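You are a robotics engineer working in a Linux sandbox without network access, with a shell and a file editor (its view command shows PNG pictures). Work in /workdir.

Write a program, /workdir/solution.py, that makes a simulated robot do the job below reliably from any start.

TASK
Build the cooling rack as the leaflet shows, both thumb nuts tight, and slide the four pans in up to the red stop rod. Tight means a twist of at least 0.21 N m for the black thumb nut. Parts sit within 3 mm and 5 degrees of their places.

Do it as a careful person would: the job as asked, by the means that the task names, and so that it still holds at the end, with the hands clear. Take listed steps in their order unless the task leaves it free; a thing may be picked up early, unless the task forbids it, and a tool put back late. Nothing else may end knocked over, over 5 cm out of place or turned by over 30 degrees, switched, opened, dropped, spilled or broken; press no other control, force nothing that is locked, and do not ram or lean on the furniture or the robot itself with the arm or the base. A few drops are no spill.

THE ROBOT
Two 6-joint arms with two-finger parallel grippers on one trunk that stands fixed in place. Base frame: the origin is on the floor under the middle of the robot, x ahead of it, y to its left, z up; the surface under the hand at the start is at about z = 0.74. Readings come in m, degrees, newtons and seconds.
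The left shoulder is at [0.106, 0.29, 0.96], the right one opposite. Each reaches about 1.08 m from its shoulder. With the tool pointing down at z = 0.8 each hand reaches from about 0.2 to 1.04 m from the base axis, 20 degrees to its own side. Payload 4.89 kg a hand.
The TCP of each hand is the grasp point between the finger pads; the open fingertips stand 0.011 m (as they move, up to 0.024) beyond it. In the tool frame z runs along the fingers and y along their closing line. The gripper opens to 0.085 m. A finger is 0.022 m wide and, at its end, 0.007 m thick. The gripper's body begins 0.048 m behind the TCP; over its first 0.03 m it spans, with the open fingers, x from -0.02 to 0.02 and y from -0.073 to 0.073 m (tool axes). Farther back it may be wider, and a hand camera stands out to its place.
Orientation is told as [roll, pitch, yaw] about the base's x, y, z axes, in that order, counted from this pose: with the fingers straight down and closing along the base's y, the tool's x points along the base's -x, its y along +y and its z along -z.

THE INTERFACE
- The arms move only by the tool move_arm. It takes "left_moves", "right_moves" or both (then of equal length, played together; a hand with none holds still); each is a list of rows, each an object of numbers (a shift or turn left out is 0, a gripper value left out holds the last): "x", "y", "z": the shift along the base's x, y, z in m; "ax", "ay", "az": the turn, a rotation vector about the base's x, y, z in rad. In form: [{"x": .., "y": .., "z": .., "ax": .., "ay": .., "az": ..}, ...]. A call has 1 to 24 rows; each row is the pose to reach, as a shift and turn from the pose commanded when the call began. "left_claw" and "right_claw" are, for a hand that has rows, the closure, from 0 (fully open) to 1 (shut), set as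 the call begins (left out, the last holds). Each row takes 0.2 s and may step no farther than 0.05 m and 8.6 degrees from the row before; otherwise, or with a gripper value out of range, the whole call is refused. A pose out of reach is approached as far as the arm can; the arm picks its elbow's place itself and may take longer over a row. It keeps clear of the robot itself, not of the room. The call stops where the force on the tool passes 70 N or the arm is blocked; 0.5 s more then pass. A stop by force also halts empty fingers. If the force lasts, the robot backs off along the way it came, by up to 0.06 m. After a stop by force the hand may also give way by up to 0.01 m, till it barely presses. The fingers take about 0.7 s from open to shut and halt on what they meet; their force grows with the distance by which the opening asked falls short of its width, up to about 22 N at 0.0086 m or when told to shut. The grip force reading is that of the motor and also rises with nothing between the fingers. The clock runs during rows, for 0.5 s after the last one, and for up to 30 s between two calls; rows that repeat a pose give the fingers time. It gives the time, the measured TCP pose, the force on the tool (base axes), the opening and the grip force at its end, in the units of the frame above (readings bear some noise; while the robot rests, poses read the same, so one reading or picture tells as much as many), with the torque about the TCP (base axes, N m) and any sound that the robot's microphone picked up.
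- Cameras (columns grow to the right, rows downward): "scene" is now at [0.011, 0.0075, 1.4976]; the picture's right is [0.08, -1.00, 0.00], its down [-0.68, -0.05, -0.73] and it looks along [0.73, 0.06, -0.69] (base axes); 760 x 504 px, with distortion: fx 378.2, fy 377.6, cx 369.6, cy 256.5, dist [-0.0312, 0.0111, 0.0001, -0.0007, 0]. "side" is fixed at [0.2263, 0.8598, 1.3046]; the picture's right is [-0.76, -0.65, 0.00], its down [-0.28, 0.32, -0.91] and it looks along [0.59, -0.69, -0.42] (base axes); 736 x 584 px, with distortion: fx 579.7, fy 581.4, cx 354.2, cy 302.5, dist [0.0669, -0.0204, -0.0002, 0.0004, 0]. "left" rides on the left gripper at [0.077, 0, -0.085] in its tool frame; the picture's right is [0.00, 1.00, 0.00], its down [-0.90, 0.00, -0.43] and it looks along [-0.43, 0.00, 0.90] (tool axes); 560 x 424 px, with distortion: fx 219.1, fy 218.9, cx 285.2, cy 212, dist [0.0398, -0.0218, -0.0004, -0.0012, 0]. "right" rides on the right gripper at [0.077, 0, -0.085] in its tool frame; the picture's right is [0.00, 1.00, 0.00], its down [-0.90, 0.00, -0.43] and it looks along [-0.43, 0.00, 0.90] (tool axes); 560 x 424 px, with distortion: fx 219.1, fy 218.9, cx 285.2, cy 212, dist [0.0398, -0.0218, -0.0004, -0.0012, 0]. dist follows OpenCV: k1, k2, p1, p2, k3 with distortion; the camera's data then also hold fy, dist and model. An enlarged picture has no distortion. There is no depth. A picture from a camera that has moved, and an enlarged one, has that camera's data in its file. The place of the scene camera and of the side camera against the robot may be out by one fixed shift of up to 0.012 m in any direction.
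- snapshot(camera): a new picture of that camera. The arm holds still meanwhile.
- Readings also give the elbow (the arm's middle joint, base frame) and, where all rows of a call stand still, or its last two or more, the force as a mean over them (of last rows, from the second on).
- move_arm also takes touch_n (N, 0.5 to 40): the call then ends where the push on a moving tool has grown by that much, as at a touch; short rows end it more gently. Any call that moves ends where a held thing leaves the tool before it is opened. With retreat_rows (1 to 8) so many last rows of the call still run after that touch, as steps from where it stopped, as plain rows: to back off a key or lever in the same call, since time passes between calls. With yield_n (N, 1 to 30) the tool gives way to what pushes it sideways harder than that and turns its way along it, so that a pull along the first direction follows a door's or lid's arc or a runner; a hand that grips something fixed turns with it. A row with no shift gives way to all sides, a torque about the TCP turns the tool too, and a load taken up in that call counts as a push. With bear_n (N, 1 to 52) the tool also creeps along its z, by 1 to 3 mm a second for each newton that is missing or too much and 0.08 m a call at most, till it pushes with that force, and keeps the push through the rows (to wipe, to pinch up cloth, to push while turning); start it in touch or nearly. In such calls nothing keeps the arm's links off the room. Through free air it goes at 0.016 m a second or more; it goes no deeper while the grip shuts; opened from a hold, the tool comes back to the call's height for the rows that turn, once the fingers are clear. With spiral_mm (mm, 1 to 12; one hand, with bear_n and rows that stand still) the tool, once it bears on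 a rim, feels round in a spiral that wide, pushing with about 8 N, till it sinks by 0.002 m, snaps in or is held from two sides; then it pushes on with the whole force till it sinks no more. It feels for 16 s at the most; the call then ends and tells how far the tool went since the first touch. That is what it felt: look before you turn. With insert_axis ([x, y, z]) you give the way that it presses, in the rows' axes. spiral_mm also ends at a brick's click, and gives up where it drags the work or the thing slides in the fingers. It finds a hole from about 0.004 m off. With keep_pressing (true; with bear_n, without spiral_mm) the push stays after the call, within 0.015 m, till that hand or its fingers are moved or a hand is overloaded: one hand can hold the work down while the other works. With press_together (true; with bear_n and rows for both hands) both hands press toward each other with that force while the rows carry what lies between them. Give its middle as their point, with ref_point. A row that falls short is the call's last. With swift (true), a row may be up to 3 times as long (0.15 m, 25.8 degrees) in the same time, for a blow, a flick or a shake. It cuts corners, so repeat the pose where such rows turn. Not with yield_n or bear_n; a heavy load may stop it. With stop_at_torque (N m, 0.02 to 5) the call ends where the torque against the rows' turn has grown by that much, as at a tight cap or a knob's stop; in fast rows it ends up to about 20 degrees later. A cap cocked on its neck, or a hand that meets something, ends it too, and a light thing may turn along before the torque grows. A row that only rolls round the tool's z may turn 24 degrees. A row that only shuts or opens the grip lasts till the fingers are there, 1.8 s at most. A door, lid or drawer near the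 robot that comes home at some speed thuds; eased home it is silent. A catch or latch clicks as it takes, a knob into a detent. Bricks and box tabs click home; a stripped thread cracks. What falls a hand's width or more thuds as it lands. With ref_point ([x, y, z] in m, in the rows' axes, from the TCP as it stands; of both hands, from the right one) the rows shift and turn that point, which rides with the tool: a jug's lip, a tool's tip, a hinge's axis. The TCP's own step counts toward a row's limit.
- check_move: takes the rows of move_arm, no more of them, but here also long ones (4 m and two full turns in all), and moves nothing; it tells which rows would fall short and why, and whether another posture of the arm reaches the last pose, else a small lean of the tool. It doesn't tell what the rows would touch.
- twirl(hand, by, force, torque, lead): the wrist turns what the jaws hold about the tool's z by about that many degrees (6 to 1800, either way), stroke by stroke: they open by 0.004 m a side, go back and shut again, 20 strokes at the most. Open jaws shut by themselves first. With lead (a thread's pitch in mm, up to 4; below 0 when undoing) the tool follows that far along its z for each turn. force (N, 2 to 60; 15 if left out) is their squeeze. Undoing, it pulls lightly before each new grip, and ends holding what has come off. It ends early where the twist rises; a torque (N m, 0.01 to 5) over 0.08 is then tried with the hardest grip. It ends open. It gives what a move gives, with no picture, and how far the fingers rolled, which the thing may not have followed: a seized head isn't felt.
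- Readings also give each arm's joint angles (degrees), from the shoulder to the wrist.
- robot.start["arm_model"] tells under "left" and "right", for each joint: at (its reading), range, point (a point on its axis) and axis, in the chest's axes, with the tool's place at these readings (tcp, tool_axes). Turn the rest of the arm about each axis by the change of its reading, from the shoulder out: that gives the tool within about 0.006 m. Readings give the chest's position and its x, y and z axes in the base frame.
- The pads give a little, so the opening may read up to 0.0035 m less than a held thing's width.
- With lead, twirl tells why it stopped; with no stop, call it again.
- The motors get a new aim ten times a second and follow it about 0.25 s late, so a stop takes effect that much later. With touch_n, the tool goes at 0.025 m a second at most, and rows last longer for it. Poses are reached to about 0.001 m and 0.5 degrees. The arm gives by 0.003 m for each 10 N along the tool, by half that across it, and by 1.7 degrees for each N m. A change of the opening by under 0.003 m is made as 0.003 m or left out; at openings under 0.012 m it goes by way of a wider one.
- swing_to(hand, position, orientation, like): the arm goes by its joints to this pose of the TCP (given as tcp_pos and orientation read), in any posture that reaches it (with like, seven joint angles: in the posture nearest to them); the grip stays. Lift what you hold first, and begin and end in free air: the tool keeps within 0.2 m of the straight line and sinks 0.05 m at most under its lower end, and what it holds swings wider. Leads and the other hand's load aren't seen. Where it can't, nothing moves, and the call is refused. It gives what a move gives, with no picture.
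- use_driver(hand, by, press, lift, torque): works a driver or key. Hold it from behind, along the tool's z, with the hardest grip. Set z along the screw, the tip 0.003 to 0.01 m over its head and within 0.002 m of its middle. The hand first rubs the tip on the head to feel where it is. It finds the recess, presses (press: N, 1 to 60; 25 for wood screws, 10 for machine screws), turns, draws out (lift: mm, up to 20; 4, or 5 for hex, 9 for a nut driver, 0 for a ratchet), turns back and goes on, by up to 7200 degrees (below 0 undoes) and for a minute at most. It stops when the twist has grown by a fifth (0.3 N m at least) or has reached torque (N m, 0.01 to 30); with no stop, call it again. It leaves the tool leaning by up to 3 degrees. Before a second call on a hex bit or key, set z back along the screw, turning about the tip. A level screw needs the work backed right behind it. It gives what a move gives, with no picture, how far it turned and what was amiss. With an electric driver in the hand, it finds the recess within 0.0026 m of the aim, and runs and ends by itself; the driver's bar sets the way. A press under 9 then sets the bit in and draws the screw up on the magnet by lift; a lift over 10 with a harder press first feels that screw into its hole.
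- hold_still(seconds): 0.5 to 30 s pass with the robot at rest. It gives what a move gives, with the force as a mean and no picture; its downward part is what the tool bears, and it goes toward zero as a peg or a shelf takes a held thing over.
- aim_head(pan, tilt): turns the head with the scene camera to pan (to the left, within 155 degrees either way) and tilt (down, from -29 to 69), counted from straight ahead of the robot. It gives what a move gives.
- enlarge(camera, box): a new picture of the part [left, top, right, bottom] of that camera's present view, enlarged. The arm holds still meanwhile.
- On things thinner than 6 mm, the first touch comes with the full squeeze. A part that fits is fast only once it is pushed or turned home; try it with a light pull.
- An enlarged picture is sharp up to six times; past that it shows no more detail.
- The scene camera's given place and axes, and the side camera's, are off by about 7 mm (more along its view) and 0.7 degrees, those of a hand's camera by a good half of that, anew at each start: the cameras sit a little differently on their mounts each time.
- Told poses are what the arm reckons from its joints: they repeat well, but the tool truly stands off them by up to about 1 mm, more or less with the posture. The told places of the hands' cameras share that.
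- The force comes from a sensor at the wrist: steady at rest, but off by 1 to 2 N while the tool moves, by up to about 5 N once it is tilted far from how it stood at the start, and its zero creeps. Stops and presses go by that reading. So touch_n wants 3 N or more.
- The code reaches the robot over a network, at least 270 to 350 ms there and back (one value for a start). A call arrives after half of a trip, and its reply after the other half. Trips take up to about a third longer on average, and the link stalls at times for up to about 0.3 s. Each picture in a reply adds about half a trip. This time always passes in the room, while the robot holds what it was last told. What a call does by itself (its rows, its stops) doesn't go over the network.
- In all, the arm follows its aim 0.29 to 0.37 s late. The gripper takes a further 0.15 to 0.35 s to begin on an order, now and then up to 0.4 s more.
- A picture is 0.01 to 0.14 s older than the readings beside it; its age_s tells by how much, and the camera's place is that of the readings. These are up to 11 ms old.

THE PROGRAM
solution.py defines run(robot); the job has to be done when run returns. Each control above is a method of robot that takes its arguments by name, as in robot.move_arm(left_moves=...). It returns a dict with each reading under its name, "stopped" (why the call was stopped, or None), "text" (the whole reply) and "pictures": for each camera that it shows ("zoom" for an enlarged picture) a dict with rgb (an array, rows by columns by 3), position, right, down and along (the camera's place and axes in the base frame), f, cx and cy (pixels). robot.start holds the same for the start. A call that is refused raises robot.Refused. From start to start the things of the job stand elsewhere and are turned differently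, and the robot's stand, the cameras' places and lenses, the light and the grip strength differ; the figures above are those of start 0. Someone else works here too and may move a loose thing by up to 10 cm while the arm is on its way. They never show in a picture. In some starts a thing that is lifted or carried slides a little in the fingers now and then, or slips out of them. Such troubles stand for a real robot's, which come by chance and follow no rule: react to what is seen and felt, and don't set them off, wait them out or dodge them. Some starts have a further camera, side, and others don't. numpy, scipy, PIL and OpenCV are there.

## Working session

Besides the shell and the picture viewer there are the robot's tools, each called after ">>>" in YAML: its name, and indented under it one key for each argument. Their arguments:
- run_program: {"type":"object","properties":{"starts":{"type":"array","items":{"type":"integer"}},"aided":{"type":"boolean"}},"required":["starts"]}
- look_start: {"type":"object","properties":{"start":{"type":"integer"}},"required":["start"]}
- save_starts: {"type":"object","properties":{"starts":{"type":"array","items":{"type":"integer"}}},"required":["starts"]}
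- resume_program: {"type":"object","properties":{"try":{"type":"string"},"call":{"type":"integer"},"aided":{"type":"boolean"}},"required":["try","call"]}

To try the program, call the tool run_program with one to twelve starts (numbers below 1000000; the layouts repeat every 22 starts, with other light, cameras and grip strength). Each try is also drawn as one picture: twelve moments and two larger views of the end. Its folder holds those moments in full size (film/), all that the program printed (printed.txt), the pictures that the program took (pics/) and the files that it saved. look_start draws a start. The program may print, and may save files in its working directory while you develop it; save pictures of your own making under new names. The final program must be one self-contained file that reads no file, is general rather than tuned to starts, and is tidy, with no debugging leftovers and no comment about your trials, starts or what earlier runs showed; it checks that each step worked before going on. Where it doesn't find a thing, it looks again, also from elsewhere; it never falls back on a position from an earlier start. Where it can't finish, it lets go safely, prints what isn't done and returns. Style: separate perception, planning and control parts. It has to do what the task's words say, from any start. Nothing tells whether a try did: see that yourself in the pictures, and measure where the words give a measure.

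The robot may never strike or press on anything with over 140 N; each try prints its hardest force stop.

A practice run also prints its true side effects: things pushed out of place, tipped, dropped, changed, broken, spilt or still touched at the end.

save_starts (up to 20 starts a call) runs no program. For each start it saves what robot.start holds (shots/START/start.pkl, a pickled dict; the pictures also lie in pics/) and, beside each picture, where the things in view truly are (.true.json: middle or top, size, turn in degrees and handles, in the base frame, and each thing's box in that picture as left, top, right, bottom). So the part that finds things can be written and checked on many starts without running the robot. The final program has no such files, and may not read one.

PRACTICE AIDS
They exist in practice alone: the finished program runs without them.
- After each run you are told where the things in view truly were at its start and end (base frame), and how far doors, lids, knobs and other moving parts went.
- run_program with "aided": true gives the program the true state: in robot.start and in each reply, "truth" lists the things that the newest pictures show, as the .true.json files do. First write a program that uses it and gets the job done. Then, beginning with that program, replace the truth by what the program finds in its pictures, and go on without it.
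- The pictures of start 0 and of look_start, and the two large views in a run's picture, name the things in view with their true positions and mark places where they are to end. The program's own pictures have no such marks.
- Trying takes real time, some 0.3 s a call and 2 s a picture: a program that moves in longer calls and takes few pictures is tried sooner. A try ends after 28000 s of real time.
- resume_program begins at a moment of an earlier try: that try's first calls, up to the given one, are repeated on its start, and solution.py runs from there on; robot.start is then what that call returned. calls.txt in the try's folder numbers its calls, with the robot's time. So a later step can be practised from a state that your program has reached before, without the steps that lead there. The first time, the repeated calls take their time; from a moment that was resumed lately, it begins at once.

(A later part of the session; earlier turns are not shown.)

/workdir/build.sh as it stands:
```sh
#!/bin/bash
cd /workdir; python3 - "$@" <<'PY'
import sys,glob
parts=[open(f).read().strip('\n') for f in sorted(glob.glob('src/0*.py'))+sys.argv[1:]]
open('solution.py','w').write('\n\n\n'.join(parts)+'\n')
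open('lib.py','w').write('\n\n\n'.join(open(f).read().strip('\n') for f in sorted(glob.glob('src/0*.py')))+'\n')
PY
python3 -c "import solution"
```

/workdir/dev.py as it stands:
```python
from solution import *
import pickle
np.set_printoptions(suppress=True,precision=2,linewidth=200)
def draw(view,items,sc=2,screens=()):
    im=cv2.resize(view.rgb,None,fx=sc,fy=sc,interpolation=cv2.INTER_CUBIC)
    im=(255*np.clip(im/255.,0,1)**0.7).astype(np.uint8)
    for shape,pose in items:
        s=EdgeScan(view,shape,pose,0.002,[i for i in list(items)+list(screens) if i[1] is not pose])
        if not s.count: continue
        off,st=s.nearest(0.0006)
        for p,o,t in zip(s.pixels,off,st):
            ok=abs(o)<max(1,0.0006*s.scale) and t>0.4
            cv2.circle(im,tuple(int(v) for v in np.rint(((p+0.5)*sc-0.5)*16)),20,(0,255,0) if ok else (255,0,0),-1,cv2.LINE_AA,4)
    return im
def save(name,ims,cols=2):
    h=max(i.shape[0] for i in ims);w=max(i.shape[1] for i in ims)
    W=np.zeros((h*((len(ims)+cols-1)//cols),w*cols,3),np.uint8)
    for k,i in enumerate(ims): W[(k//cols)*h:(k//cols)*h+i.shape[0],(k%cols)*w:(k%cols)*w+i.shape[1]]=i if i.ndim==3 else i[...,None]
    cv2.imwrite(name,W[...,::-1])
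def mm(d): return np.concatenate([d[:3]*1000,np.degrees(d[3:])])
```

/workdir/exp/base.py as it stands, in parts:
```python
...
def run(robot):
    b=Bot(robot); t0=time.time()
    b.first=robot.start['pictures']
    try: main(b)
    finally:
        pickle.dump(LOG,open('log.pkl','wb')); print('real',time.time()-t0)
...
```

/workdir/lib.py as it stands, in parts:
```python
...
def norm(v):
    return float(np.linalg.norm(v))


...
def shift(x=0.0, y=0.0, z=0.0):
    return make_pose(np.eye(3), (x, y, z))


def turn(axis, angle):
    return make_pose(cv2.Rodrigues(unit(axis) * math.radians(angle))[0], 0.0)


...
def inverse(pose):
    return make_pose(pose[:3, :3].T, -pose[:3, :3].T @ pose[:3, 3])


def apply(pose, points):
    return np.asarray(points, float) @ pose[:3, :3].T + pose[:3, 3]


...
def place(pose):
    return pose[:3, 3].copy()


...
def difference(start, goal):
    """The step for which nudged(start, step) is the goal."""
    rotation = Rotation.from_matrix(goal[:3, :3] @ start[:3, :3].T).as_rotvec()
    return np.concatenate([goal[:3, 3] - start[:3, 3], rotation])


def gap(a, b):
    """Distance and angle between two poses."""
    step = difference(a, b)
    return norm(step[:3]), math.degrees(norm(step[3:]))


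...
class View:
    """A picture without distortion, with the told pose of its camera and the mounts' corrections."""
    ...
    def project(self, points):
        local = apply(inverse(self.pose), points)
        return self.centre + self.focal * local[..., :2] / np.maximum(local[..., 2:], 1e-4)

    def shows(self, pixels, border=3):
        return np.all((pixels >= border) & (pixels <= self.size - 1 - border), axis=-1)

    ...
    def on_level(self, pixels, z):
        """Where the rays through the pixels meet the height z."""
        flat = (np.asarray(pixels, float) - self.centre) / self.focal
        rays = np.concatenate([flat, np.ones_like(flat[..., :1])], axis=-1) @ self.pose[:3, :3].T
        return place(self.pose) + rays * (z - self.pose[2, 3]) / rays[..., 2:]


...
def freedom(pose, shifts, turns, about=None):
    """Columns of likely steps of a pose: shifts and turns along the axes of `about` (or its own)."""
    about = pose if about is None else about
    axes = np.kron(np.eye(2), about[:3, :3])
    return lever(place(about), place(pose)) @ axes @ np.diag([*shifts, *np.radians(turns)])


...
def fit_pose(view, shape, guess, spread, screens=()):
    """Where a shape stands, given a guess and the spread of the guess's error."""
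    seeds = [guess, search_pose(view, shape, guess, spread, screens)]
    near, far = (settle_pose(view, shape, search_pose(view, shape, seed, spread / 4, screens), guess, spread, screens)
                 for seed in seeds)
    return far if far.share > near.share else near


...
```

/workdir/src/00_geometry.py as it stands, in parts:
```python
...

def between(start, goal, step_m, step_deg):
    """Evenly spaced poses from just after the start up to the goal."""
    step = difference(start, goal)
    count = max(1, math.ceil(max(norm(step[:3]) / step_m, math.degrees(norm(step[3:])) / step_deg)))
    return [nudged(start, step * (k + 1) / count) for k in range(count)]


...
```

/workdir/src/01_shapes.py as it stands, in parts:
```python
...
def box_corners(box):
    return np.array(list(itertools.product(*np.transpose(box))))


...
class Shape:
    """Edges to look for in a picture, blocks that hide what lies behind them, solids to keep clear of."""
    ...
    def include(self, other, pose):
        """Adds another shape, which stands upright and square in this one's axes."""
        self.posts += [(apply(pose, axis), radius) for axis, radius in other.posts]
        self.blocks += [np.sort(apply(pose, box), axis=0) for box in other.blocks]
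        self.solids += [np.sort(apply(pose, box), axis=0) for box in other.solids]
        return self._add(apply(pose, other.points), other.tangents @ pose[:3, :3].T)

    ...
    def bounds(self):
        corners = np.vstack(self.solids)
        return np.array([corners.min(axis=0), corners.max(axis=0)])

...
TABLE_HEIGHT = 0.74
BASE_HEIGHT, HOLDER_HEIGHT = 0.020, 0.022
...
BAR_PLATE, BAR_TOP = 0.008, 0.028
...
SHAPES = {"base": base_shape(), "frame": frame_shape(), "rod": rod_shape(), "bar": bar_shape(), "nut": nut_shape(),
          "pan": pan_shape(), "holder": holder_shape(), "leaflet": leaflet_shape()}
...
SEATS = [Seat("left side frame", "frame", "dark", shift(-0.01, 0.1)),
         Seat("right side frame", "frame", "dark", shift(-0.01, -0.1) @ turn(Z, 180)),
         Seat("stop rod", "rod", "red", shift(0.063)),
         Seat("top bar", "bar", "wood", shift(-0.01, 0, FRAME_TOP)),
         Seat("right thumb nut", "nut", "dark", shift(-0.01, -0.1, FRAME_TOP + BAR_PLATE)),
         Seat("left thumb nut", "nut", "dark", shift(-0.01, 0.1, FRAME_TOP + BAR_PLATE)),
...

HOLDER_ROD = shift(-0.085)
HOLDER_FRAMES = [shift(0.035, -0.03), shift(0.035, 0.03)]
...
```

View /workdir/pics/a.png

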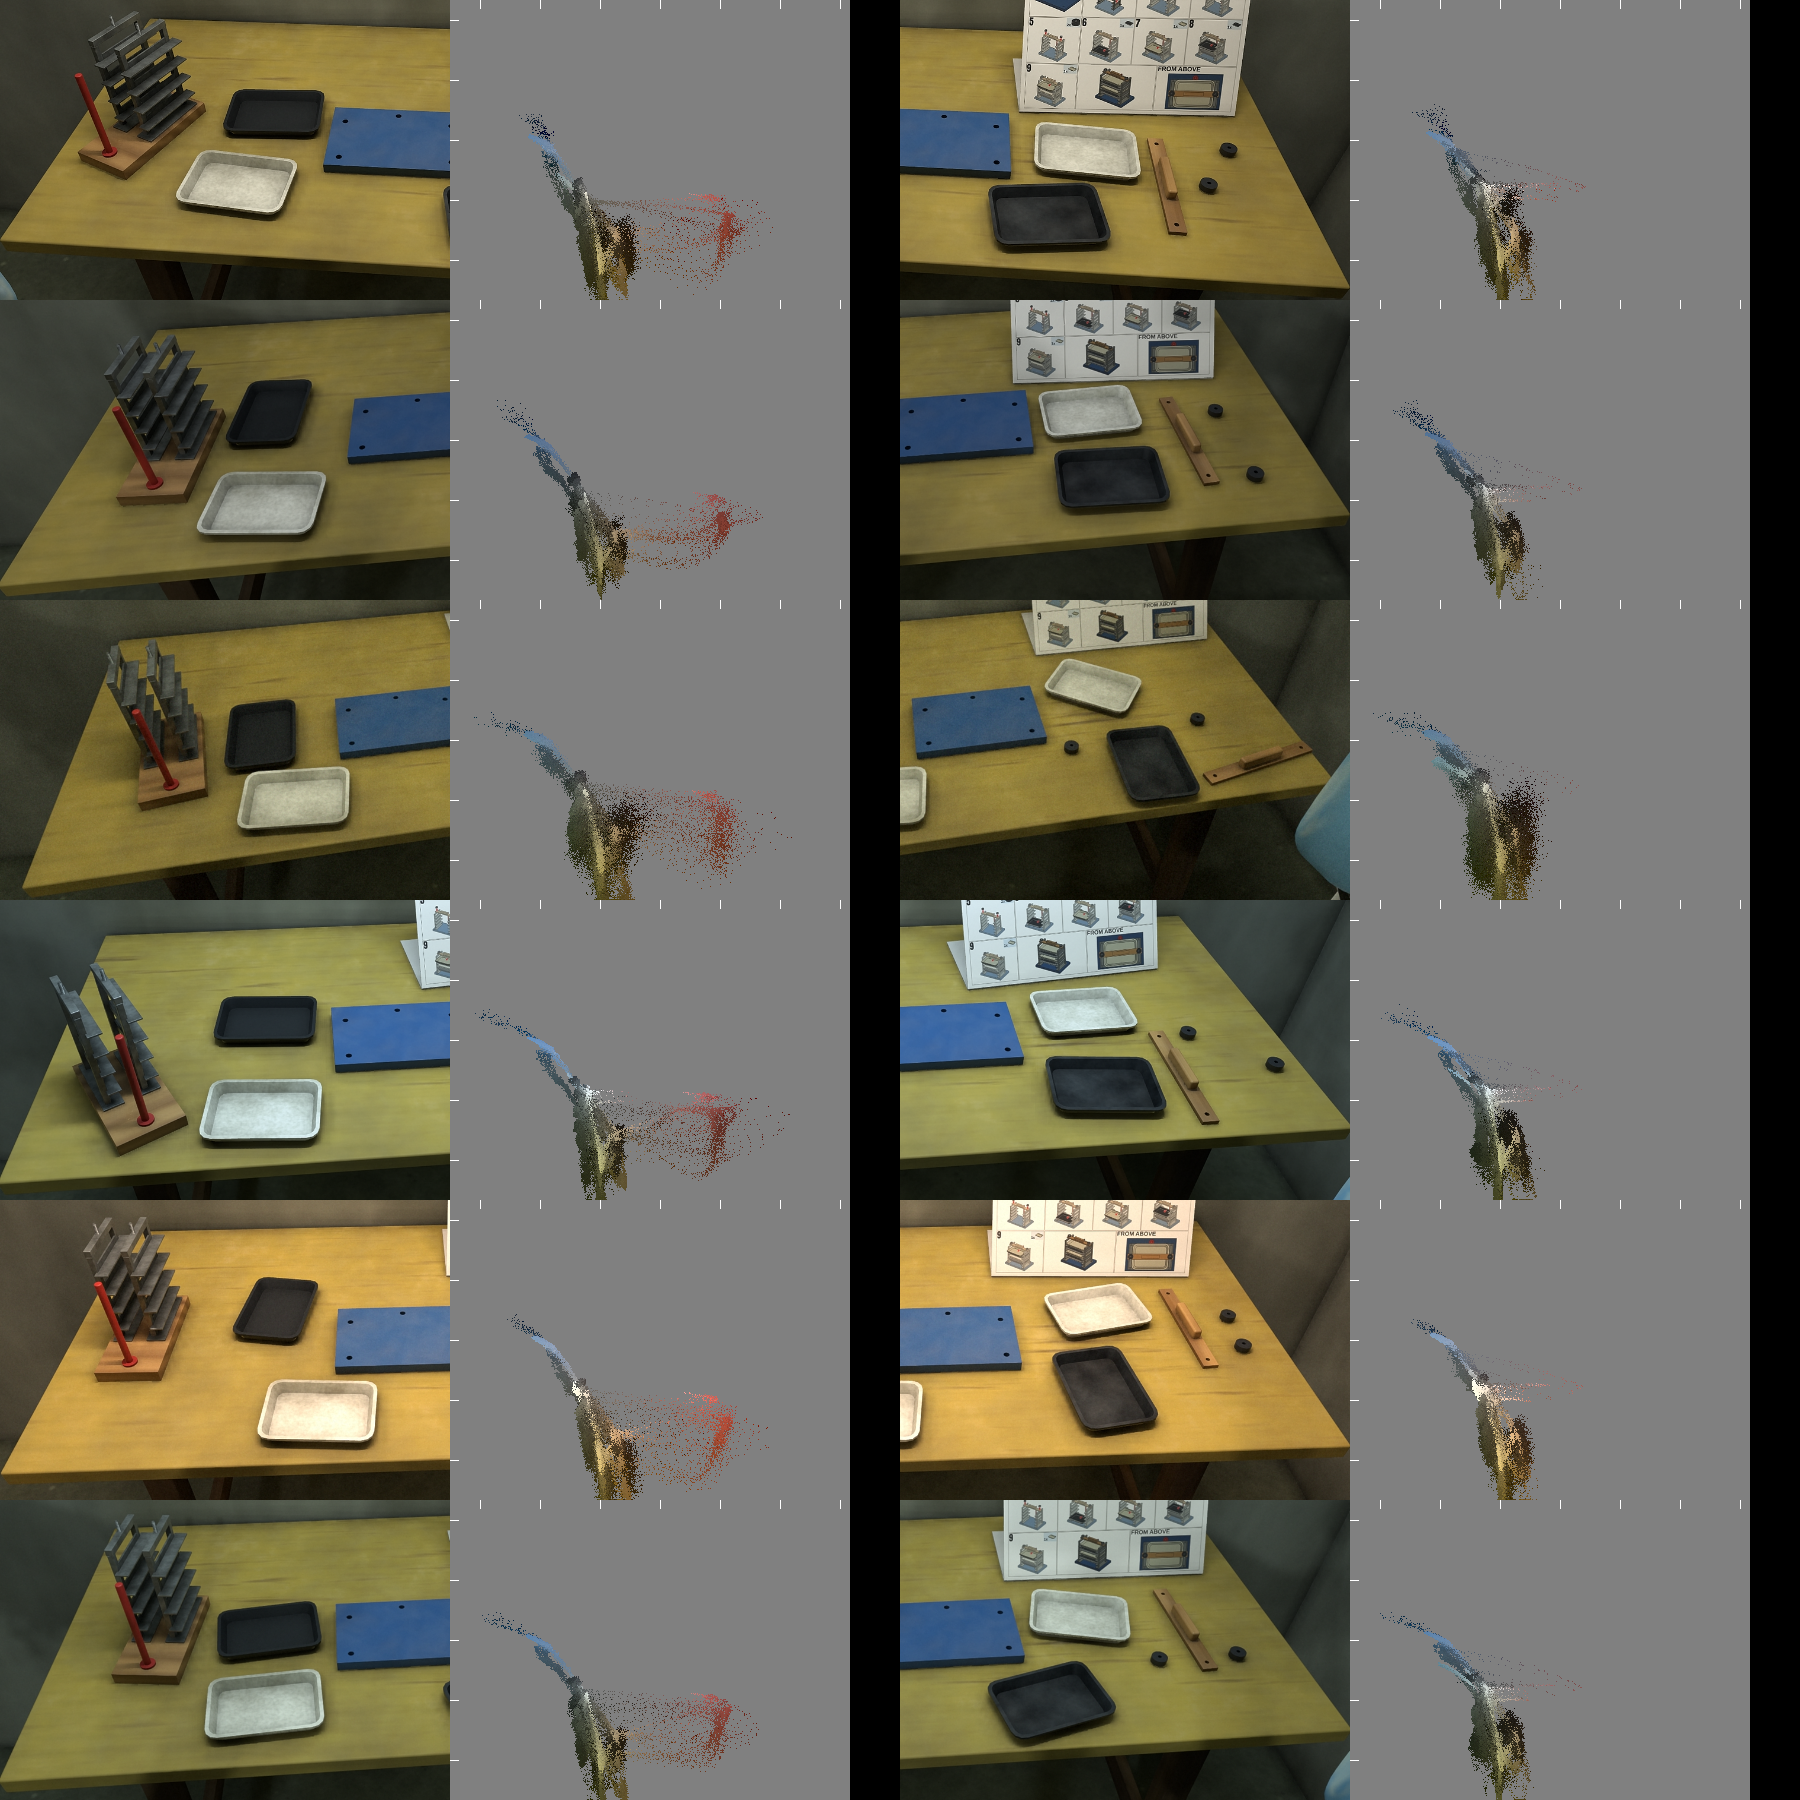

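```bash
cd /workdir && python3 - <<'E'
p='/workdir/src/01_shapes.py'; s=open(p).read()
i=s.index('HOLDER_ROD =')
s=s[:i]+'''HOLDER_SLOTS = {"frame": [shift(0.035, -0.03), shift(0.035, 0.03)], "rod": [shift(-0.085)]}


class Thing:
    """Something on the table. Its pose is None while it is not known where it is."""

    def __init__(self, kind, colour):
        self.kind, self.colour, self.shape = kind, colour, SHAPES[kind]
        self.pose = None
        self.carrier, self.slot = None, None

    @property
    def middle(self):
        return apply(self.pose, self.shape.bounds.mean(axis=0))


class World:
    """All that is known about the table and the things on it."""

    def __init__(self):
        self.table_z, self.table_outline = TABLE_HEIGHT, None
        self.base, self.holder, self.leaflet = Thing("base", "blue"), Thing("holder", "wood"), Thing("leaflet", "pale")
        self.parts = [Thing(seat.kind, seat.colour) for seat in SEATS]
        self.things = [self.leaflet, self.base, self.holder, *self.parts]
        for kind, slots in HOLDER_SLOTS.items():
            for part, slot in zip((part for part in self.parts if part.kind == kind), slots):
                part.carrier, part.slot = self.holder, slot

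    def riders(self, carrier):
        return [part for part in self.parts if part.carrier is carrier]

    def spare_parts(self, seat):
        """The parts that would suit the seat and are not in the rack yet."""
        return [part for part in self.parts
                if part.carrier is not self.base and (part.kind, part.colour) == (seat.kind, seat.colour)]

    def obstacles(self, *left_out):
        return [(thing.shape, thing.pose) for thing in self.things if thing.pose is not None and thing not in left_out]

    def surroundings(self, thing):
        return self.obstacles(thing, *self.riders(thing))

    def whole_shape(self, thing):
        """A thing and all that stands on it, as one shape."""
        shape = Shape().include(thing.shape, np.eye(4))
        for part in self.riders(thing):
            shape.include(part.shape, part.slot)
        return shape

    def put(self, thing, pose):
        thing.pose = pose
        for part in self.riders(thing):
            part.pose = None if pose is None else pose @ part.slot

    def from_edge(self, point):
        """How far a point lies inside the table's outline."""
        return cv2.pointPolygonTest(self.table_outline, (float(point[0]), float(point[1])), True)
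'''
open(p,'w').write(s)
E
cat > src/04_finding.py <<'E'
# ======================================================================================
# Perception, part 2: finding things on the table
# ======================================================================================

CELL = 0.003
MAP = np.stack(np.meshgrid(np.arange(0.42, 1.7, CELL), np.arange(-1.0, 1.0, CELL), [0.0], indexing="ij"), -1)[:, :, 0]
GOOD_SHARE = 0.6

# The ways in which a thing can rest on a level top, each with the turns to try.
RESTS = {"leaflet": [(np.eye(4), range(-30, 31, 5))],
         "base": [(shift(z=BASE_HEIGHT), range(-60, 61, 5))],
         "holder": [(shift(z=HOLDER_HEIGHT), range(-90, 90, 6))],
         "frame": [(shift(z=0.012) @ turn(X, -92), range(0, 360, 8)), (shift(z=0.0242) @ turn(X, 90), range(0, 360, 8))],
         "rod": [(shift(z=0.013) @ turn(Y, 92.4), range(0, 360, 5))],
         "bar": [(np.eye(4), range(0, 180, 5)), (shift(z=0.014) @ turn(Y, 90), range(0, 360, 5)),
                 (shift(z=BAR_TOP) @ turn(Y, 180), range(0, 180, 5))],
         "nut": [(np.eye(4), [0])],
         "pan": [(np.eye(4), range(0, 180, 6))]}


def colour_masks(view, table_z):
    """Sorts the pixels by colour. The table top serves as the reference, so the light's tint drops out."""
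    logs = np.log(cv2.GaussianBlur(view.rgb, (0, 0), 1.0) + 4)
    tones = np.stack([logs[..., 0] - logs[..., 1], logs[..., 2] - logs[..., 1], logs[..., 1]], axis=-1)
    spots = MAP[::4, ::4].reshape(-1, 3) + table_z * Z
    pixels = view.project(spots[(np.abs(spots[:, 0] - 0.87) < 0.25) & (np.abs(spots[:, 1]) < 0.6)])
    columns, rows = pixels[view.shows(pixels)].astype(int).T
    samples = tones[rows, columns] if len(rows) else tones.reshape(-1, 3)
    samples = samples[samples[:, 2] >= np.percentile(samples[:, 2], 30)]
    table = np.median(samples[samples[:, 1] <= np.percentile(samples[:, 1], 60)], axis=0)
    red, blue, light = np.moveaxis(tones - table, -1, 0)
    grey = (blue > 0.33) & (red > -0.34) & (red < 0.04)
    return {"table": (np.abs(red) < 0.09) & (blue < 0.16) & (light > -0.7),
            "wood": (red + 0.25 * blue > 0.09) & (red > 0.04) & (red < 0.35) & (light > -1.3),
            "red": red > 0.45, "blue": red < -0.34, "dark": grey & (light < -0.15), "pale": grey & (light > -0.3)}


def paint(canvas, polygons):
    for polygon in polygons:
        cv2.fillConvexPoly(canvas, cv2.convexHull(np.rint(np.clip(polygon, -2e3, 2e3) * 16).astype(np.int32)), 1, shift=4)
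    return canvas


def silhouette(view, shapes):
    """The pixels that the shapes, each at its pose, cover."""
    polygons = [view.project(apply(pose, box_corners(box))) for shape, pose in shapes for box in shape.solids]
    return paint(np.zeros(view.rgb.shape[:2], np.uint8), polygons) > 0


def table_outline(view, table_z):
    """The corners of the table top, or None if it is not in view."""
    mask = cv2.morphologyEx(colour_masks(view, table_z)["table"].astype(np.uint8), cv2.MORPH_OPEN, np.ones((3, 3)))
    count, labels, stats, _ = cv2.connectedComponentsWithStats(mask)
    if count < 2 or stats[1:, 4].max() < 3000:
        return None
    large = 1 + np.flatnonzero(stats[1:, 4] > 0.05 * stats[1:, 4].max())
    spots = view.on_level(np.argwhere(np.isin(labels, large))[:, ::-1], table_z)
    return cv2.boxPoints(cv2.minAreaRect(spots[:, :2].astype(np.float32)))


def template(shape, pose, eye):
    """Weights for the map cells round the origin: plus where the shape covers them from the eye, minus beside it."""
    polygons = []
    for box in shape.solids:
        rays = apply(pose, box_corners(box)) - eye
        polygons.append((eye - rays * eye[2] / rays[:, 2:])[:, 1::-1] / CELL)
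    half = int(min(np.abs(polygons).max(), 250)) + 7
    inside = paint(np.zeros((2 * half + 1,) * 2, np.uint8), np.add(polygons, half))
    away = cv2.distanceTransform(1 - inside, cv2.DIST_L2, 3)
    beside = (away > 1.5) & (away < 5)
    return (inside / inside.sum() - 0.5 * beside / beside.sum()).astype(np.float32)


class Survey:
    """Brings the world up to date with some views: follows what has stayed and seeks what has not."""

    def __init__(self, world, views):
        self.world, self.views = world, views
        self.masks = {view: colour_masks(view, world.table_z) for view in views}

    def update(self):
        world = self.world
        things = [thing for thing in world.things if thing.carrier is None]
        for thing in [thing for thing in things if thing.pose is not None and not self.stays(thing)]:
            world.put(thing, None)
        for thing in sorted(things, key=lambda thing: -norm(np.ptp(world.whole_shape(thing).bounds, axis=0))):
            if thing.pose is None:
                world.put(thing, self.seek_holder() if thing is world.holder and world.riders(thing) else self.seek(thing))

    def best_view(self, shape, pose):
        points = apply(pose, shape.points)
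        return max(self.views, key=lambda view: np.mean([view.shows(view.project(points), border) for border in (3, 40)]))

    def fit(self, thing, guess, shifts, turns):
        """The fit of a thing with its riders; it counts for nothing where the colour is wrong."""
        shape, screens = self.world.whole_shape(thing), self.world.surroundings(thing)
        view = self.best_view(shape, guess)
        about = shift(*apply(guess, shape.bounds.mean(axis=0)))
        fit = fit_pose(view, shape, guess, freedom(guess, shifts, turns, about), screens)
        covered = silhouette(view, [(shape, fit.pose)]) & ~silhouette(view, screens)
        if self.world.riders(thing) or not covered.any() or self.masks[view][thing.colour][covered].mean() > 0.35:
            return fit
        return fit._replace(share=0.0)

    def stays(self, thing):
        fit = self.fit(thing, thing.pose, (0.004, 0.004, 0.002), (0.3, 0.3, 2))
        if fit.count < 0.15 * len(thing.shape.points):
            return True
        if fit.share >= GOOD_SHARE and (gap(fit.pose, thing.pose)[0] > 0.003 or gap(fit.pose, thing.pose)[1] > 1.5):
            self.world.put(thing, fit.pose)
        return fit.share >= GOOD_SHARE

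    def evidence(self, view, thing, z):
        """A map of the level z: 1 where the thing's colour shows, -1 where another does, 0 where nothing is told."""
        pixels = view.project(MAP + z * Z).astype(np.float32)
        signs = np.where(self.masks[view][thing.colour], 1, -1) * ~silhouette(view, self.world.surroundings(thing))
        cells = cv2.remap(signs.astype(np.float32), pixels, None, cv2.INTER_LINEAR)
        on_table = paint(np.zeros(cells.shape, np.uint8), [(self.world.table_outline - MAP[0, 0, :2])[:, ::-1] / CELL])
        return (cells * on_table if thing.colour in ("dark", "wood") else cells), on_table

    def guesses(self, thing, rests, z):
        """The likeliest poses of a thing that rests on the level z, by its colour and outline."""
        found = []
        for view in self.views:
            cells, on_table = self.evidence(view, thing, z)
            for rest, yaws in rests:
                centred = shift(*-apply(rest, thing.shape.bounds.mean(axis=0))[:2]) @ rest
                spot = view.on_level(view.size * (0.5, 0.6), z)
                for count, yaw in enumerate([yaws[len(yaws) // 2]] * 3 + list(yaws)):
                    pose = turn(Z, yaw) @ centred
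                    scores = cv2.filter2D(cells, -1, template(thing.shape, pose, place(view.pose) - spot),
                                          borderType=cv2.BORDER_CONSTANT)
                    _, score, _, (column, row) = cv2.minMaxLoc(scores, on_table)
                    spot = MAP[row, column] + z * Z
                    if count >= 3 and score > 0.3:
                        found.append((score, shift(*spot) @ pose))
        best = []
        for _, pose in sorted(found, key=lambda entry: -entry[0]):
            if all(gap(pose, other)[0] > 0.03 or gap(pose, other)[1] > 13 for other in best):
                best.append(pose)
        return best[:6]

    def best_of(self, thing, guesses, shifts, turns):
        fits = [self.fit(thing, guess, shifts, turns) for guess in guesses]
        fits = [fit for fit in fits if fit.share >= GOOD_SHARE and fit.count >= 0.15 * len(thing.shape.points)]
        return max(fits, key=lambda fit: fit.share).pose if fits else None

    def seek(self, thing):
        guesses = self.guesses(thing, RESTS[thing.kind], self.world.table_z)
        doubt = 0.01 if thing is self.world.leaflet else 0.004
        return self.best_of(thing, guesses, (doubt, doubt, 0.002), (0.4, 0.4, 3))

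    def seek_holder(self):
        """The holder is mostly hidden by the frames, so it is found by the red rod that stands in it."""
        rod = next(part for part in self.world.parts if part.kind == "rod")
        spots = self.guesses(rod, [(np.eye(4), [0])], self.world.table_z + HOLDER_HEIGHT)[:1]
        guesses = [spot @ turn(Z, yaw) @ inverse(HOLDER_SLOTS["rod"][0]) for spot in spots for yaw in range(-90, 91, 6)]
        return self.best_of(self.world.holder, guesses, (0.005, 0.005, 0.002), (0.5, 0.5, 2))
E
./build.sh exp/base.py && cat >> dev.py <<'E'
import glob,time
def survey_log(s): return pickle.load(open(glob.glob(f'/workdir/runs/01[12]_start{s}')[0]+'/log.pkl','rb'))
KIND={'side frame':('frame','dark'),'red stop rod':('rod','red'),'wooden top bar':('bar','wood'),'black bun pan':('pan','dark'),'silver bun pan':('pan','pale'),'black thumb nut':('nut','dark')}
def errors(w,truth):
    out=[]
    for t in truth:
        if t['name'] not in KIND: continue
        c=[p for p in w.parts if (p.kind,p.colour)==KIND[t['name']] and p.pose is not None]
        out.append(t['name'].split()[-1][0]+('%d'%(1000*min(norm(p.middle-t['centre']) for p in c)) if c else 'X'))
    return ' '.join(out)
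E
cat > t6.py <<'E'
from dev import *
import sys
M={k:np.eye(4) for k in('scene','side','left','right')}
W={}
for s in map(int,sys.argv[1:]):
    L=survey_log(s); t0=time.time()
    w=World(); w.table_outline=table_outline(View('scene',L[0]['pic'],M),.74)
    vs=[View('scene',l['pic'],M) for l in (L[1],L[2],L[5])]
    sv=Survey(w,vs); sv.update(); t1=time.time()
    print(s,'%.1fs'%(t1-t0),w.table_outline.min(0),w.table_outline.max(0),errors(w,L[0]['truth']),'|',' '.join('%s%s'%(t.kind[:2],'X' if t.pose is None else '%d'%(100*sv.fit(t,t.pose,(.002,)*3,(.3,.3,1)).share)) for t in w.things),None if w.base.pose is None else place(w.base.pose),flush=True)
    pickle.dump((w.table_outline,[t.pose for t in w.things]),open(f'shots/{s}/world.pkl','wb'))
save('pics/a.png',[draw(v,w.obstacles(),1) for v in vs],2)
E
python3 t6.py $(seq 0 21)
```

```text
0 15.5s [ 0.6 -0.6] [1.32 0.66] fX fX rX b22 p17 p20 p18 p16 n28 n138 | le99 ba100 hoX frX frX roX ba99 nu0 nu96 pa97 pa96 pa83 pa93 [0.88 0.03 0.76]
1 29.0s [ 0.61 -0.74] [1.34 0.52] fX fX rX b38 p33 p37 p43 p32 n35 n155 | le100 ba100 hoX frX frX roX ba98 nu95 nu96 pa97 pa95 pa64 pa98 [ 0.89 -0.12  0.76]
2 26.4s [ 0.59 -0.61] [1.3  0.65] f19 f19 r23 b15 p14 p15 p18 p16 n15 n276 | le100 ba100 ho70 fr86 fr68 ro95 ba98 nu95 nu96 pa97 pa98 pa81 pa96 [0.87 0.02 0.76]
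3 29.1s [ 0.58 -0.62] [1.28 0.63] fX fX rX b10 p8 p11 p11 p8 nX nX | le86 ba100 hoX frX frX roX ba98 nuX nuX pa96 pa98 pa87 pa93 [0.86 0.   0.76]
4 15.8s [ 0.58 -0.72] [1.3  0.53] fX fX rX b9 p5 p6 p1 p1 n197 n11 | le84 ba100 hoX frX frX roX ba96 nu97 nuX pa96 pa97 pa84 pa96 [ 0.87 -0.1   0.76]
5 25.7s [ 0.58 -0.67] [1.32 0.6 ] fX fX rX b12 p10 p13 p16 p12 n232 n12 | le100 ba95 hoX frX frX roX ba99 nu96 nu96 pa93 pa97 pa86 pa95 [ 0.88 -0.04  0.76]
6 25.8s [ 0.56 -0.58] [1.29 0.67] fX fX rX b4 p5 p5 p13 p11 n3 n5 | le100 ba100 hoX frX frX roX ba99 nu96 nu96 pa96 pa97 pa86 pa90 [0.86 0.05 0.76]
7 15.7s [ 0.57 -0.7 ] [1.26 0.56] fX fX rX b32 p32 p33 p33 p29 nX nX | leX ba100 hoX frX frX roX ba98 nuX nuX pa96 pa97 pa89 pa96 [ 0.84 -0.07  0.76]
8 25.3s [ 0.6  -0.68] [1.36 0.61] fX fX rX b16 p17 p23 p38 p32 nX nX | le90 ba85 hoX frX frX roX ba99 nuX nuX pa93 pa81 pa76 pa81 [ 0.9  -0.05  0.76]
9 15.5s [ 0.65 -0.75] [1.38 0.52] fX fX rX b23 p15 p21 p16 p13 n105 n24 | le100 ba98 hoX frX frX roX ba99 nu0 nu95 pa95 pa95 pa86 pa96 [ 0.94 -0.11  0.76]
10 15.6s [ 0.58 -0.67] [1.3 0.6] fX fX rX b12 p15 p16 p20 p20 nX nX | le100 ba99 hoX frX frX roX ba99 nuX nuX pa97 pa98 pa86 pa97 [ 0.86 -0.03  0.76]
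11 25.1s [ 0.61 -0.66] [1.35 0.62] fX fX rX b20 p31 p42 p39 p29 n100 n45 | le100 ba85 hoX frX frX roX ba98 nu95 nuX pa74 pa79 pa63 pa80 [ 0.9  -0.02  0.76]
12 23.9s [ 0.57 -0.72] [1.29 0.54] f6 f6 r11 b11 p9 p11 p6 p8 n280 n9 | le100 ba99 ho74 fr80 fr80 ro94 ba97 nu0 nu97 pa95 pa93 pa89 pa87 [ 0.86 -0.1   0.76]
13 14.9s [ 0.59 -0.69] [1.33 0.59] fX fX rX b7 p8 p16 p10 p6 n19 n64 | le100 ba88 hoX frX frX roX ba87 nu96 nu0 pa80 pa77 pa63 pa74 [ 0.88 -0.05  0.76]
14 24.4s [ 0.57 -0.68] [1.3  0.58] f9 f9 r5 b12 p7 p9 p8 p4 n220 n13 | le100 ba100 ho70 fr75 fr75 ro96 ba98 nu97 nuX pa95 pa97 pa85 pa97 [ 0.87 -0.06  0.76]
15 26.1s [ 0.58 -0.72] [1.32 0.55] fX fX rX b12 p9 p11 p15 p12 n142 n11 | le100 ba99 hoX frX frX roX ba98 nu95 nuX pa94 pa93 pa77 pa98 [ 0.88 -0.09  0.76]
16 28.2s [ 0.63 -0.77] [1.34 0.49] f9 f9 r14 b12 p10 p12 p9 p12 nX nX | le90 ba100 ho68 fr71 fr79 ro100 ba98 nuX nuX pa95 pa97 pa88 pa96 [ 0.91 -0.14  0.76]
17 14.5s [ 0.6  -0.74] [1.3  0.51] fX fX rX b18 p19 p17 p20 p22 n230 n16 | le100 ba100 hoX frX frX roX ba98 nu0 nu0 pa98 pa97 pa91 pa95 [ 0.88 -0.11  0.76]
18 14.7s [ 0.61 -0.58] [1.34 0.68] fX fX rX b24 p22 p27 p32 p22 n29 n130 | le100 ba100 hoX frX frX roX ba98 nu0 nu93 pa98 pa94 pa82 pa92 [0.9  0.05 0.76]
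19 14.2s [ 0.6  -0.65] [1.33 0.63] fX fX rX b2 p17 p24 p18 p11 n251 n28 | le98 ba97 hoX frX frX roX ba85 nu95 nu0 pa76 pa94 pa76 pa71 [ 0.89 -0.    0.76]
20 14.1s [ 0.59 -0.66] [1.31 0.57] fX fX rX b6 p10 p4 p11 p12 nX nX | le79 ba99 hoX frX frX roX ba89 nuX nuX pa97 pa95 pa89 pa77 [ 0.88 -0.05  0.76]
21 23.1s [ 0.59 -0.68] [1.32 0.61] fX fX rX b15 p10 p15 p20 p16 n19 n15 | le95 ba96 hoX frX frX roX ba99 nu95 nu95 pa96 pa81 pa81 pa74 [ 0.88 -0.04  0.76]
```

```bash
cd /workdir && cat > t5.py <<'E'
from dev import *
import cProfile,pstats
M={k:np.eye(4) for k in('scene','side','left','right')}
ims=[]
def go():
  for s in (0,3,7,13):
    L=survey_log(s)
    w=World(); w.table_outline=table_outline(View('scene',L[0]['pic'],M),.74)
    vs=[View('scene',l['pic'],M) for l in (L[1],L[2])]
    sv=Survey(w,vs)
    rod=w.parts[2]; sp=sv.guesses(rod,[(np.eye(4),[0])],.762); t=L[0]['truth']
    print([place(p)*1000 for p in sp],t[2]['centre'],t[0]['yaw']+90)
    g=sp[0]@turn(Z,t[0]['yaw']+90)@shift(.085)
    f=sv.fit(w.holder,g,(.005,.005,.002),(.5,.5,2)); f2=sv.fit(w.holder,g,(.007,.007,.007),(.7,.7,2)); print(f.share,f.count,mm(difference(g,f.pose)),f2.share,mm(difference(g,f2.pose)))
    ims.append(draw(vs[0],[(w.whole_shape(w.holder),f2.pose)],2)[:800,:900])
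cProfile.run('go()','/tmp/p'); pstats.Stats('/tmp/p').sort_stats('tottime').print_stats(8)
save('pics/a.png',ims,2)
E
python3 t5.py
```

```text
[] [0.788, 0.561, 0.838] -23.0Traceback (most recent call last):
  File "/workdir/t5.py", line 16, in <module>
    cProfile.run('go()','/tmp/p'); pstats.Stats('/tmp/p').sort_stats('tottime').print_stats(8)
    ~~~~~~~~~~~~^^^^^^^^^^^^^^^^^
    return _pyprofile._Utils(Profile).run(statement, filename, sort)
           ~~~~~~~~~~~~~~~~~~~~~~~~~~~~~~^^^^^^^^^^^^^^^^^^^^^^^^^^^
    prof.run(statement)
    ~~~~~~~~^^^^^^^^^^^
    return self.runctx(cmd, dict, dict)
           ~~~~~~~~~~~^^^^^^^^^^^^^^^^^
    exec(cmd, globals, locals)
    ~~~~^^^^^^^^^^^^^^^^^^^^^^
  File "<string>", line 1, in <module>
  File "/workdir/t5.py", line 13, in go
    g=sp[0]@turn(Z,t[0]['yaw']+90)@shift(.085)
      ~~^^^
IndexError: list index out of range
```

```bash
cd /workdir && python3 - <<'E'
p='/workdir/src/04_finding.py'; s=open(p).read()
i=s.index('    def evidence('); j=s.index('    def best_of(')
s=s[:i]+'''    def evidence(self, view, thing):
        """For each pixel: 1 where the thing's colour shows, -1 where another does, 0 where nothing can be told."""
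        world = self.world
        told = ~silhouette(view, world.surroundings(thing))
        if thing.colour in ("dark", "wood"):
            edge = np.vstack([np.linspace(a, b, 30) for a, b in itertools.combinations(world.table_outline, 2)])
            edge = np.column_stack([edge, np.full(len(edge), world.table_z)])
            told &= paint(np.zeros(told.shape, np.uint8), [view.project(edge)]) > 0
        return (np.where(self.masks[view][thing.colour], 1, -1) * told).astype(np.float32)

    def matches(self, view, signs, shape, rest, yaws, z):
        """Scores and poses of the shape laid over each larger patch of its colour."""
        middle = apply(rest, shape.bounds.mean(axis=0))
        poses = [turn(Z, yaw) @ shift(*-middle[:2]) @ rest for yaw in yaws]
        _, _, stats, centres = cv2.connectedComponentsWithStats((cv2.blur(signs, (3, 3)) > 0.5).astype(np.uint8))
        for label in 1 + np.argsort(-stats[1:, 4])[:8]:
            spot = view.on_level(centres[label], z + middle[2]) - middle[2] * Z
            if self.world.from_edge(spot) < 0:
                continue
            eye = place(view.pose) - spot
            templates = [template(shape, pose, eye) for pose in poses]
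            if stats[label, 4] < 0.15 * silhouette(view, [(shape, shift(*spot) @ poses[0])]).sum():
                continue
            play = int(min(0.5 * stats[label, 2:4].max() * norm(eye) / view.focal[0], 0.15) / CELL) + 3
            half = play + max(len(weights) for weights in templates) // 2
            cells = view.project(spot + level_grid(half * CELL, CELL)).astype(np.float32)
            cells = cv2.remap(signs, cells, None, cv2.INTER_LINEAR)
            for pose, weights in zip(poses, templates):
                first = half - play - len(weights) // 2
                window = cells[first:len(cells) - first, first:len(cells) - first]
                _, score, _, (column, row) = cv2.minMaxLoc(cv2.matchTemplate(window, weights, cv2.TM_CCORR))
                yield score, shift(*spot) @ shift((row - play) * CELL, (column - play) * CELL) @ pose

    def guesses(self, thing, rests, z):
        """The likeliest poses of a thing that rests on the level z, by its colour and outline."""
        found, best = [], []
        for view in self.views:
            signs = self.evidence(view, thing)
            for rest, yaws in rests:
                found += self.matches(view, signs, thing.shape, rest, yaws, z)
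        found.sort(key=lambda match: -match[0])
        for score, pose in found:
            fresh = all(gap(pose, other)[0] > 0.02 or gap(pose, other)[1] > 13 for other in best)
            if fresh and score > max(0.3, found[0][0] - 0.4) and len(best) < 6:
                best.append(pose)
        return best

'''+s[j:]
s=s.replace('''MAP = np.stack(np.meshgrid(np.arange(0.42, 1.7, CELL), np.arange(-1.0, 1.0, CELL), [0.0], indexing="ij"), -1)[:, :, 0]
''','')
s=s.replace('''    spots = MAP[::4, ::4].reshape(-1, 3) + table_z * Z
    pixels = view.project(spots[(np.abs(spots[:, 0] - 0.87) < 0.25) & (np.abs(spots[:, 1]) < 0.6)])
''','''    pixels = view.project((0.87, 0, table_z) + level_grid(0.25, 0.005) * (1, 2.4, 1))
''')
s=s.replace('''def colour_masks(''','''def level_grid(half, step):
    """Points on a level square round the origin; rows run along x and columns along y."""
    ticks = np.arange(-round(half / step), round(half / step) + 1) * step
    return ticks[:, None, None] * X + ticks[None, :, None] * Y


def colour_masks(''')
s=s.replace('''        for score, pose in found:
            fresh = all(gap(pose, other)[0] > 0.02 or gap(pose, other)[1] > 13 for other in best)
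            if fresh and score > max(0.3, found[0][0] - 0.4) and len(best) < 6:
                best.append(pose)
        return best
''','''        for pose in [pose for score, pose in found if score > max(0.3, found[0][0] - 0.4)]:
            if not any(close(pose, other, 0.02, 13) for other in best):
                best.append(pose)
        return best[:6]
''').replace('''(gap(fit.pose, thing.pose)[0] > 0.003 or gap(fit.pose, thing.pose)[1] > 1.5)''','not close(fit.pose, thing.pose, 0.003, 1.5)')
open(p,'w').write(s)
p='/workdir/src/00_geometry.py'; s=open(p).read()
s=s.replace('''def between(''','''def close(a, b, distance, angle):
    return bool(np.all(np.less(gap(a, b), (distance, angle))))


def between(''')
open(p,'w').write(s)
E
./build.sh exp/base.py; python3 t5.py
```

```text
[array([795.96, 544.87, 762.  ])] [0.788, 0.561, 0.838] -23.0
0.6450268016676594 1679 [ 1.18  4.45  1.01 -0.19  0.07  1.17] 0.6605011933174224 [ 0.46  4.39  1.84 -0.27 -0.16  0.14]
[array([795.7 , 449.15, 762.  ])] [0.805, 0.451, 0.838] -4.0
0.4832347140039448 1521 [-0.2   3.33 -0.21  0.04  0.2   1.81] 0.5577536694320357 [ 2.22  6.13 -3.15  0.01  0.21  0.49]
[array([710.78, 377.87, 762.  ])] [0.735, 0.394, 0.838] 3.0
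0.5352669742913645 1517 [-2.13  3.69 -0.44 -0.19  0.16  0.19] 0.693864229765013 [ 0.69  5.94 -4.19 -0.47  0.38 -0.58]
[array([680.46, 412.23, 762.  ])] [0.678, 0.403, 0.838] 1.0
0.4826666666666667 1500 [ 0.12  4.14  2.48 -0.54 -0.12  0.75] 0.6523463317911434 [-9.8  -0.63 11.01 -0.2  -0.28  0.85]
Thu Dec 31 16:28:07 2026    /tmp/p

         237303 function calls (237206 primitive calls) in 3.731 seconds

   Ordered by: internal time
   List reduced from 452 to 8 due to restriction <8>

   ncalls  tottime  percall  cumtime  percall filename:lineno(function)
    13614    1.610    0.000    1.610    0.000 {method 'reduce' of 'numpy.ufunc' objects}
     4900    0.288    0.000    1.685    0.000 /workdir/solution.py:226(pierced)
      100    0.262    0.003    0.438    0.004 /workdir/solution.py:600(support)
      140    0.204    0.001    0.762    0.005 /workdir/solution.py:582(_scan)
      704    0.176    0.000    0.176    0.000 {remap}
       12    0.104    0.009    0.161    0.013 /workdir/solution.py:724(colour_masks)
        4    0.094    0.024    0.264    0.066 /workdir/dev.py:4(draw)
```

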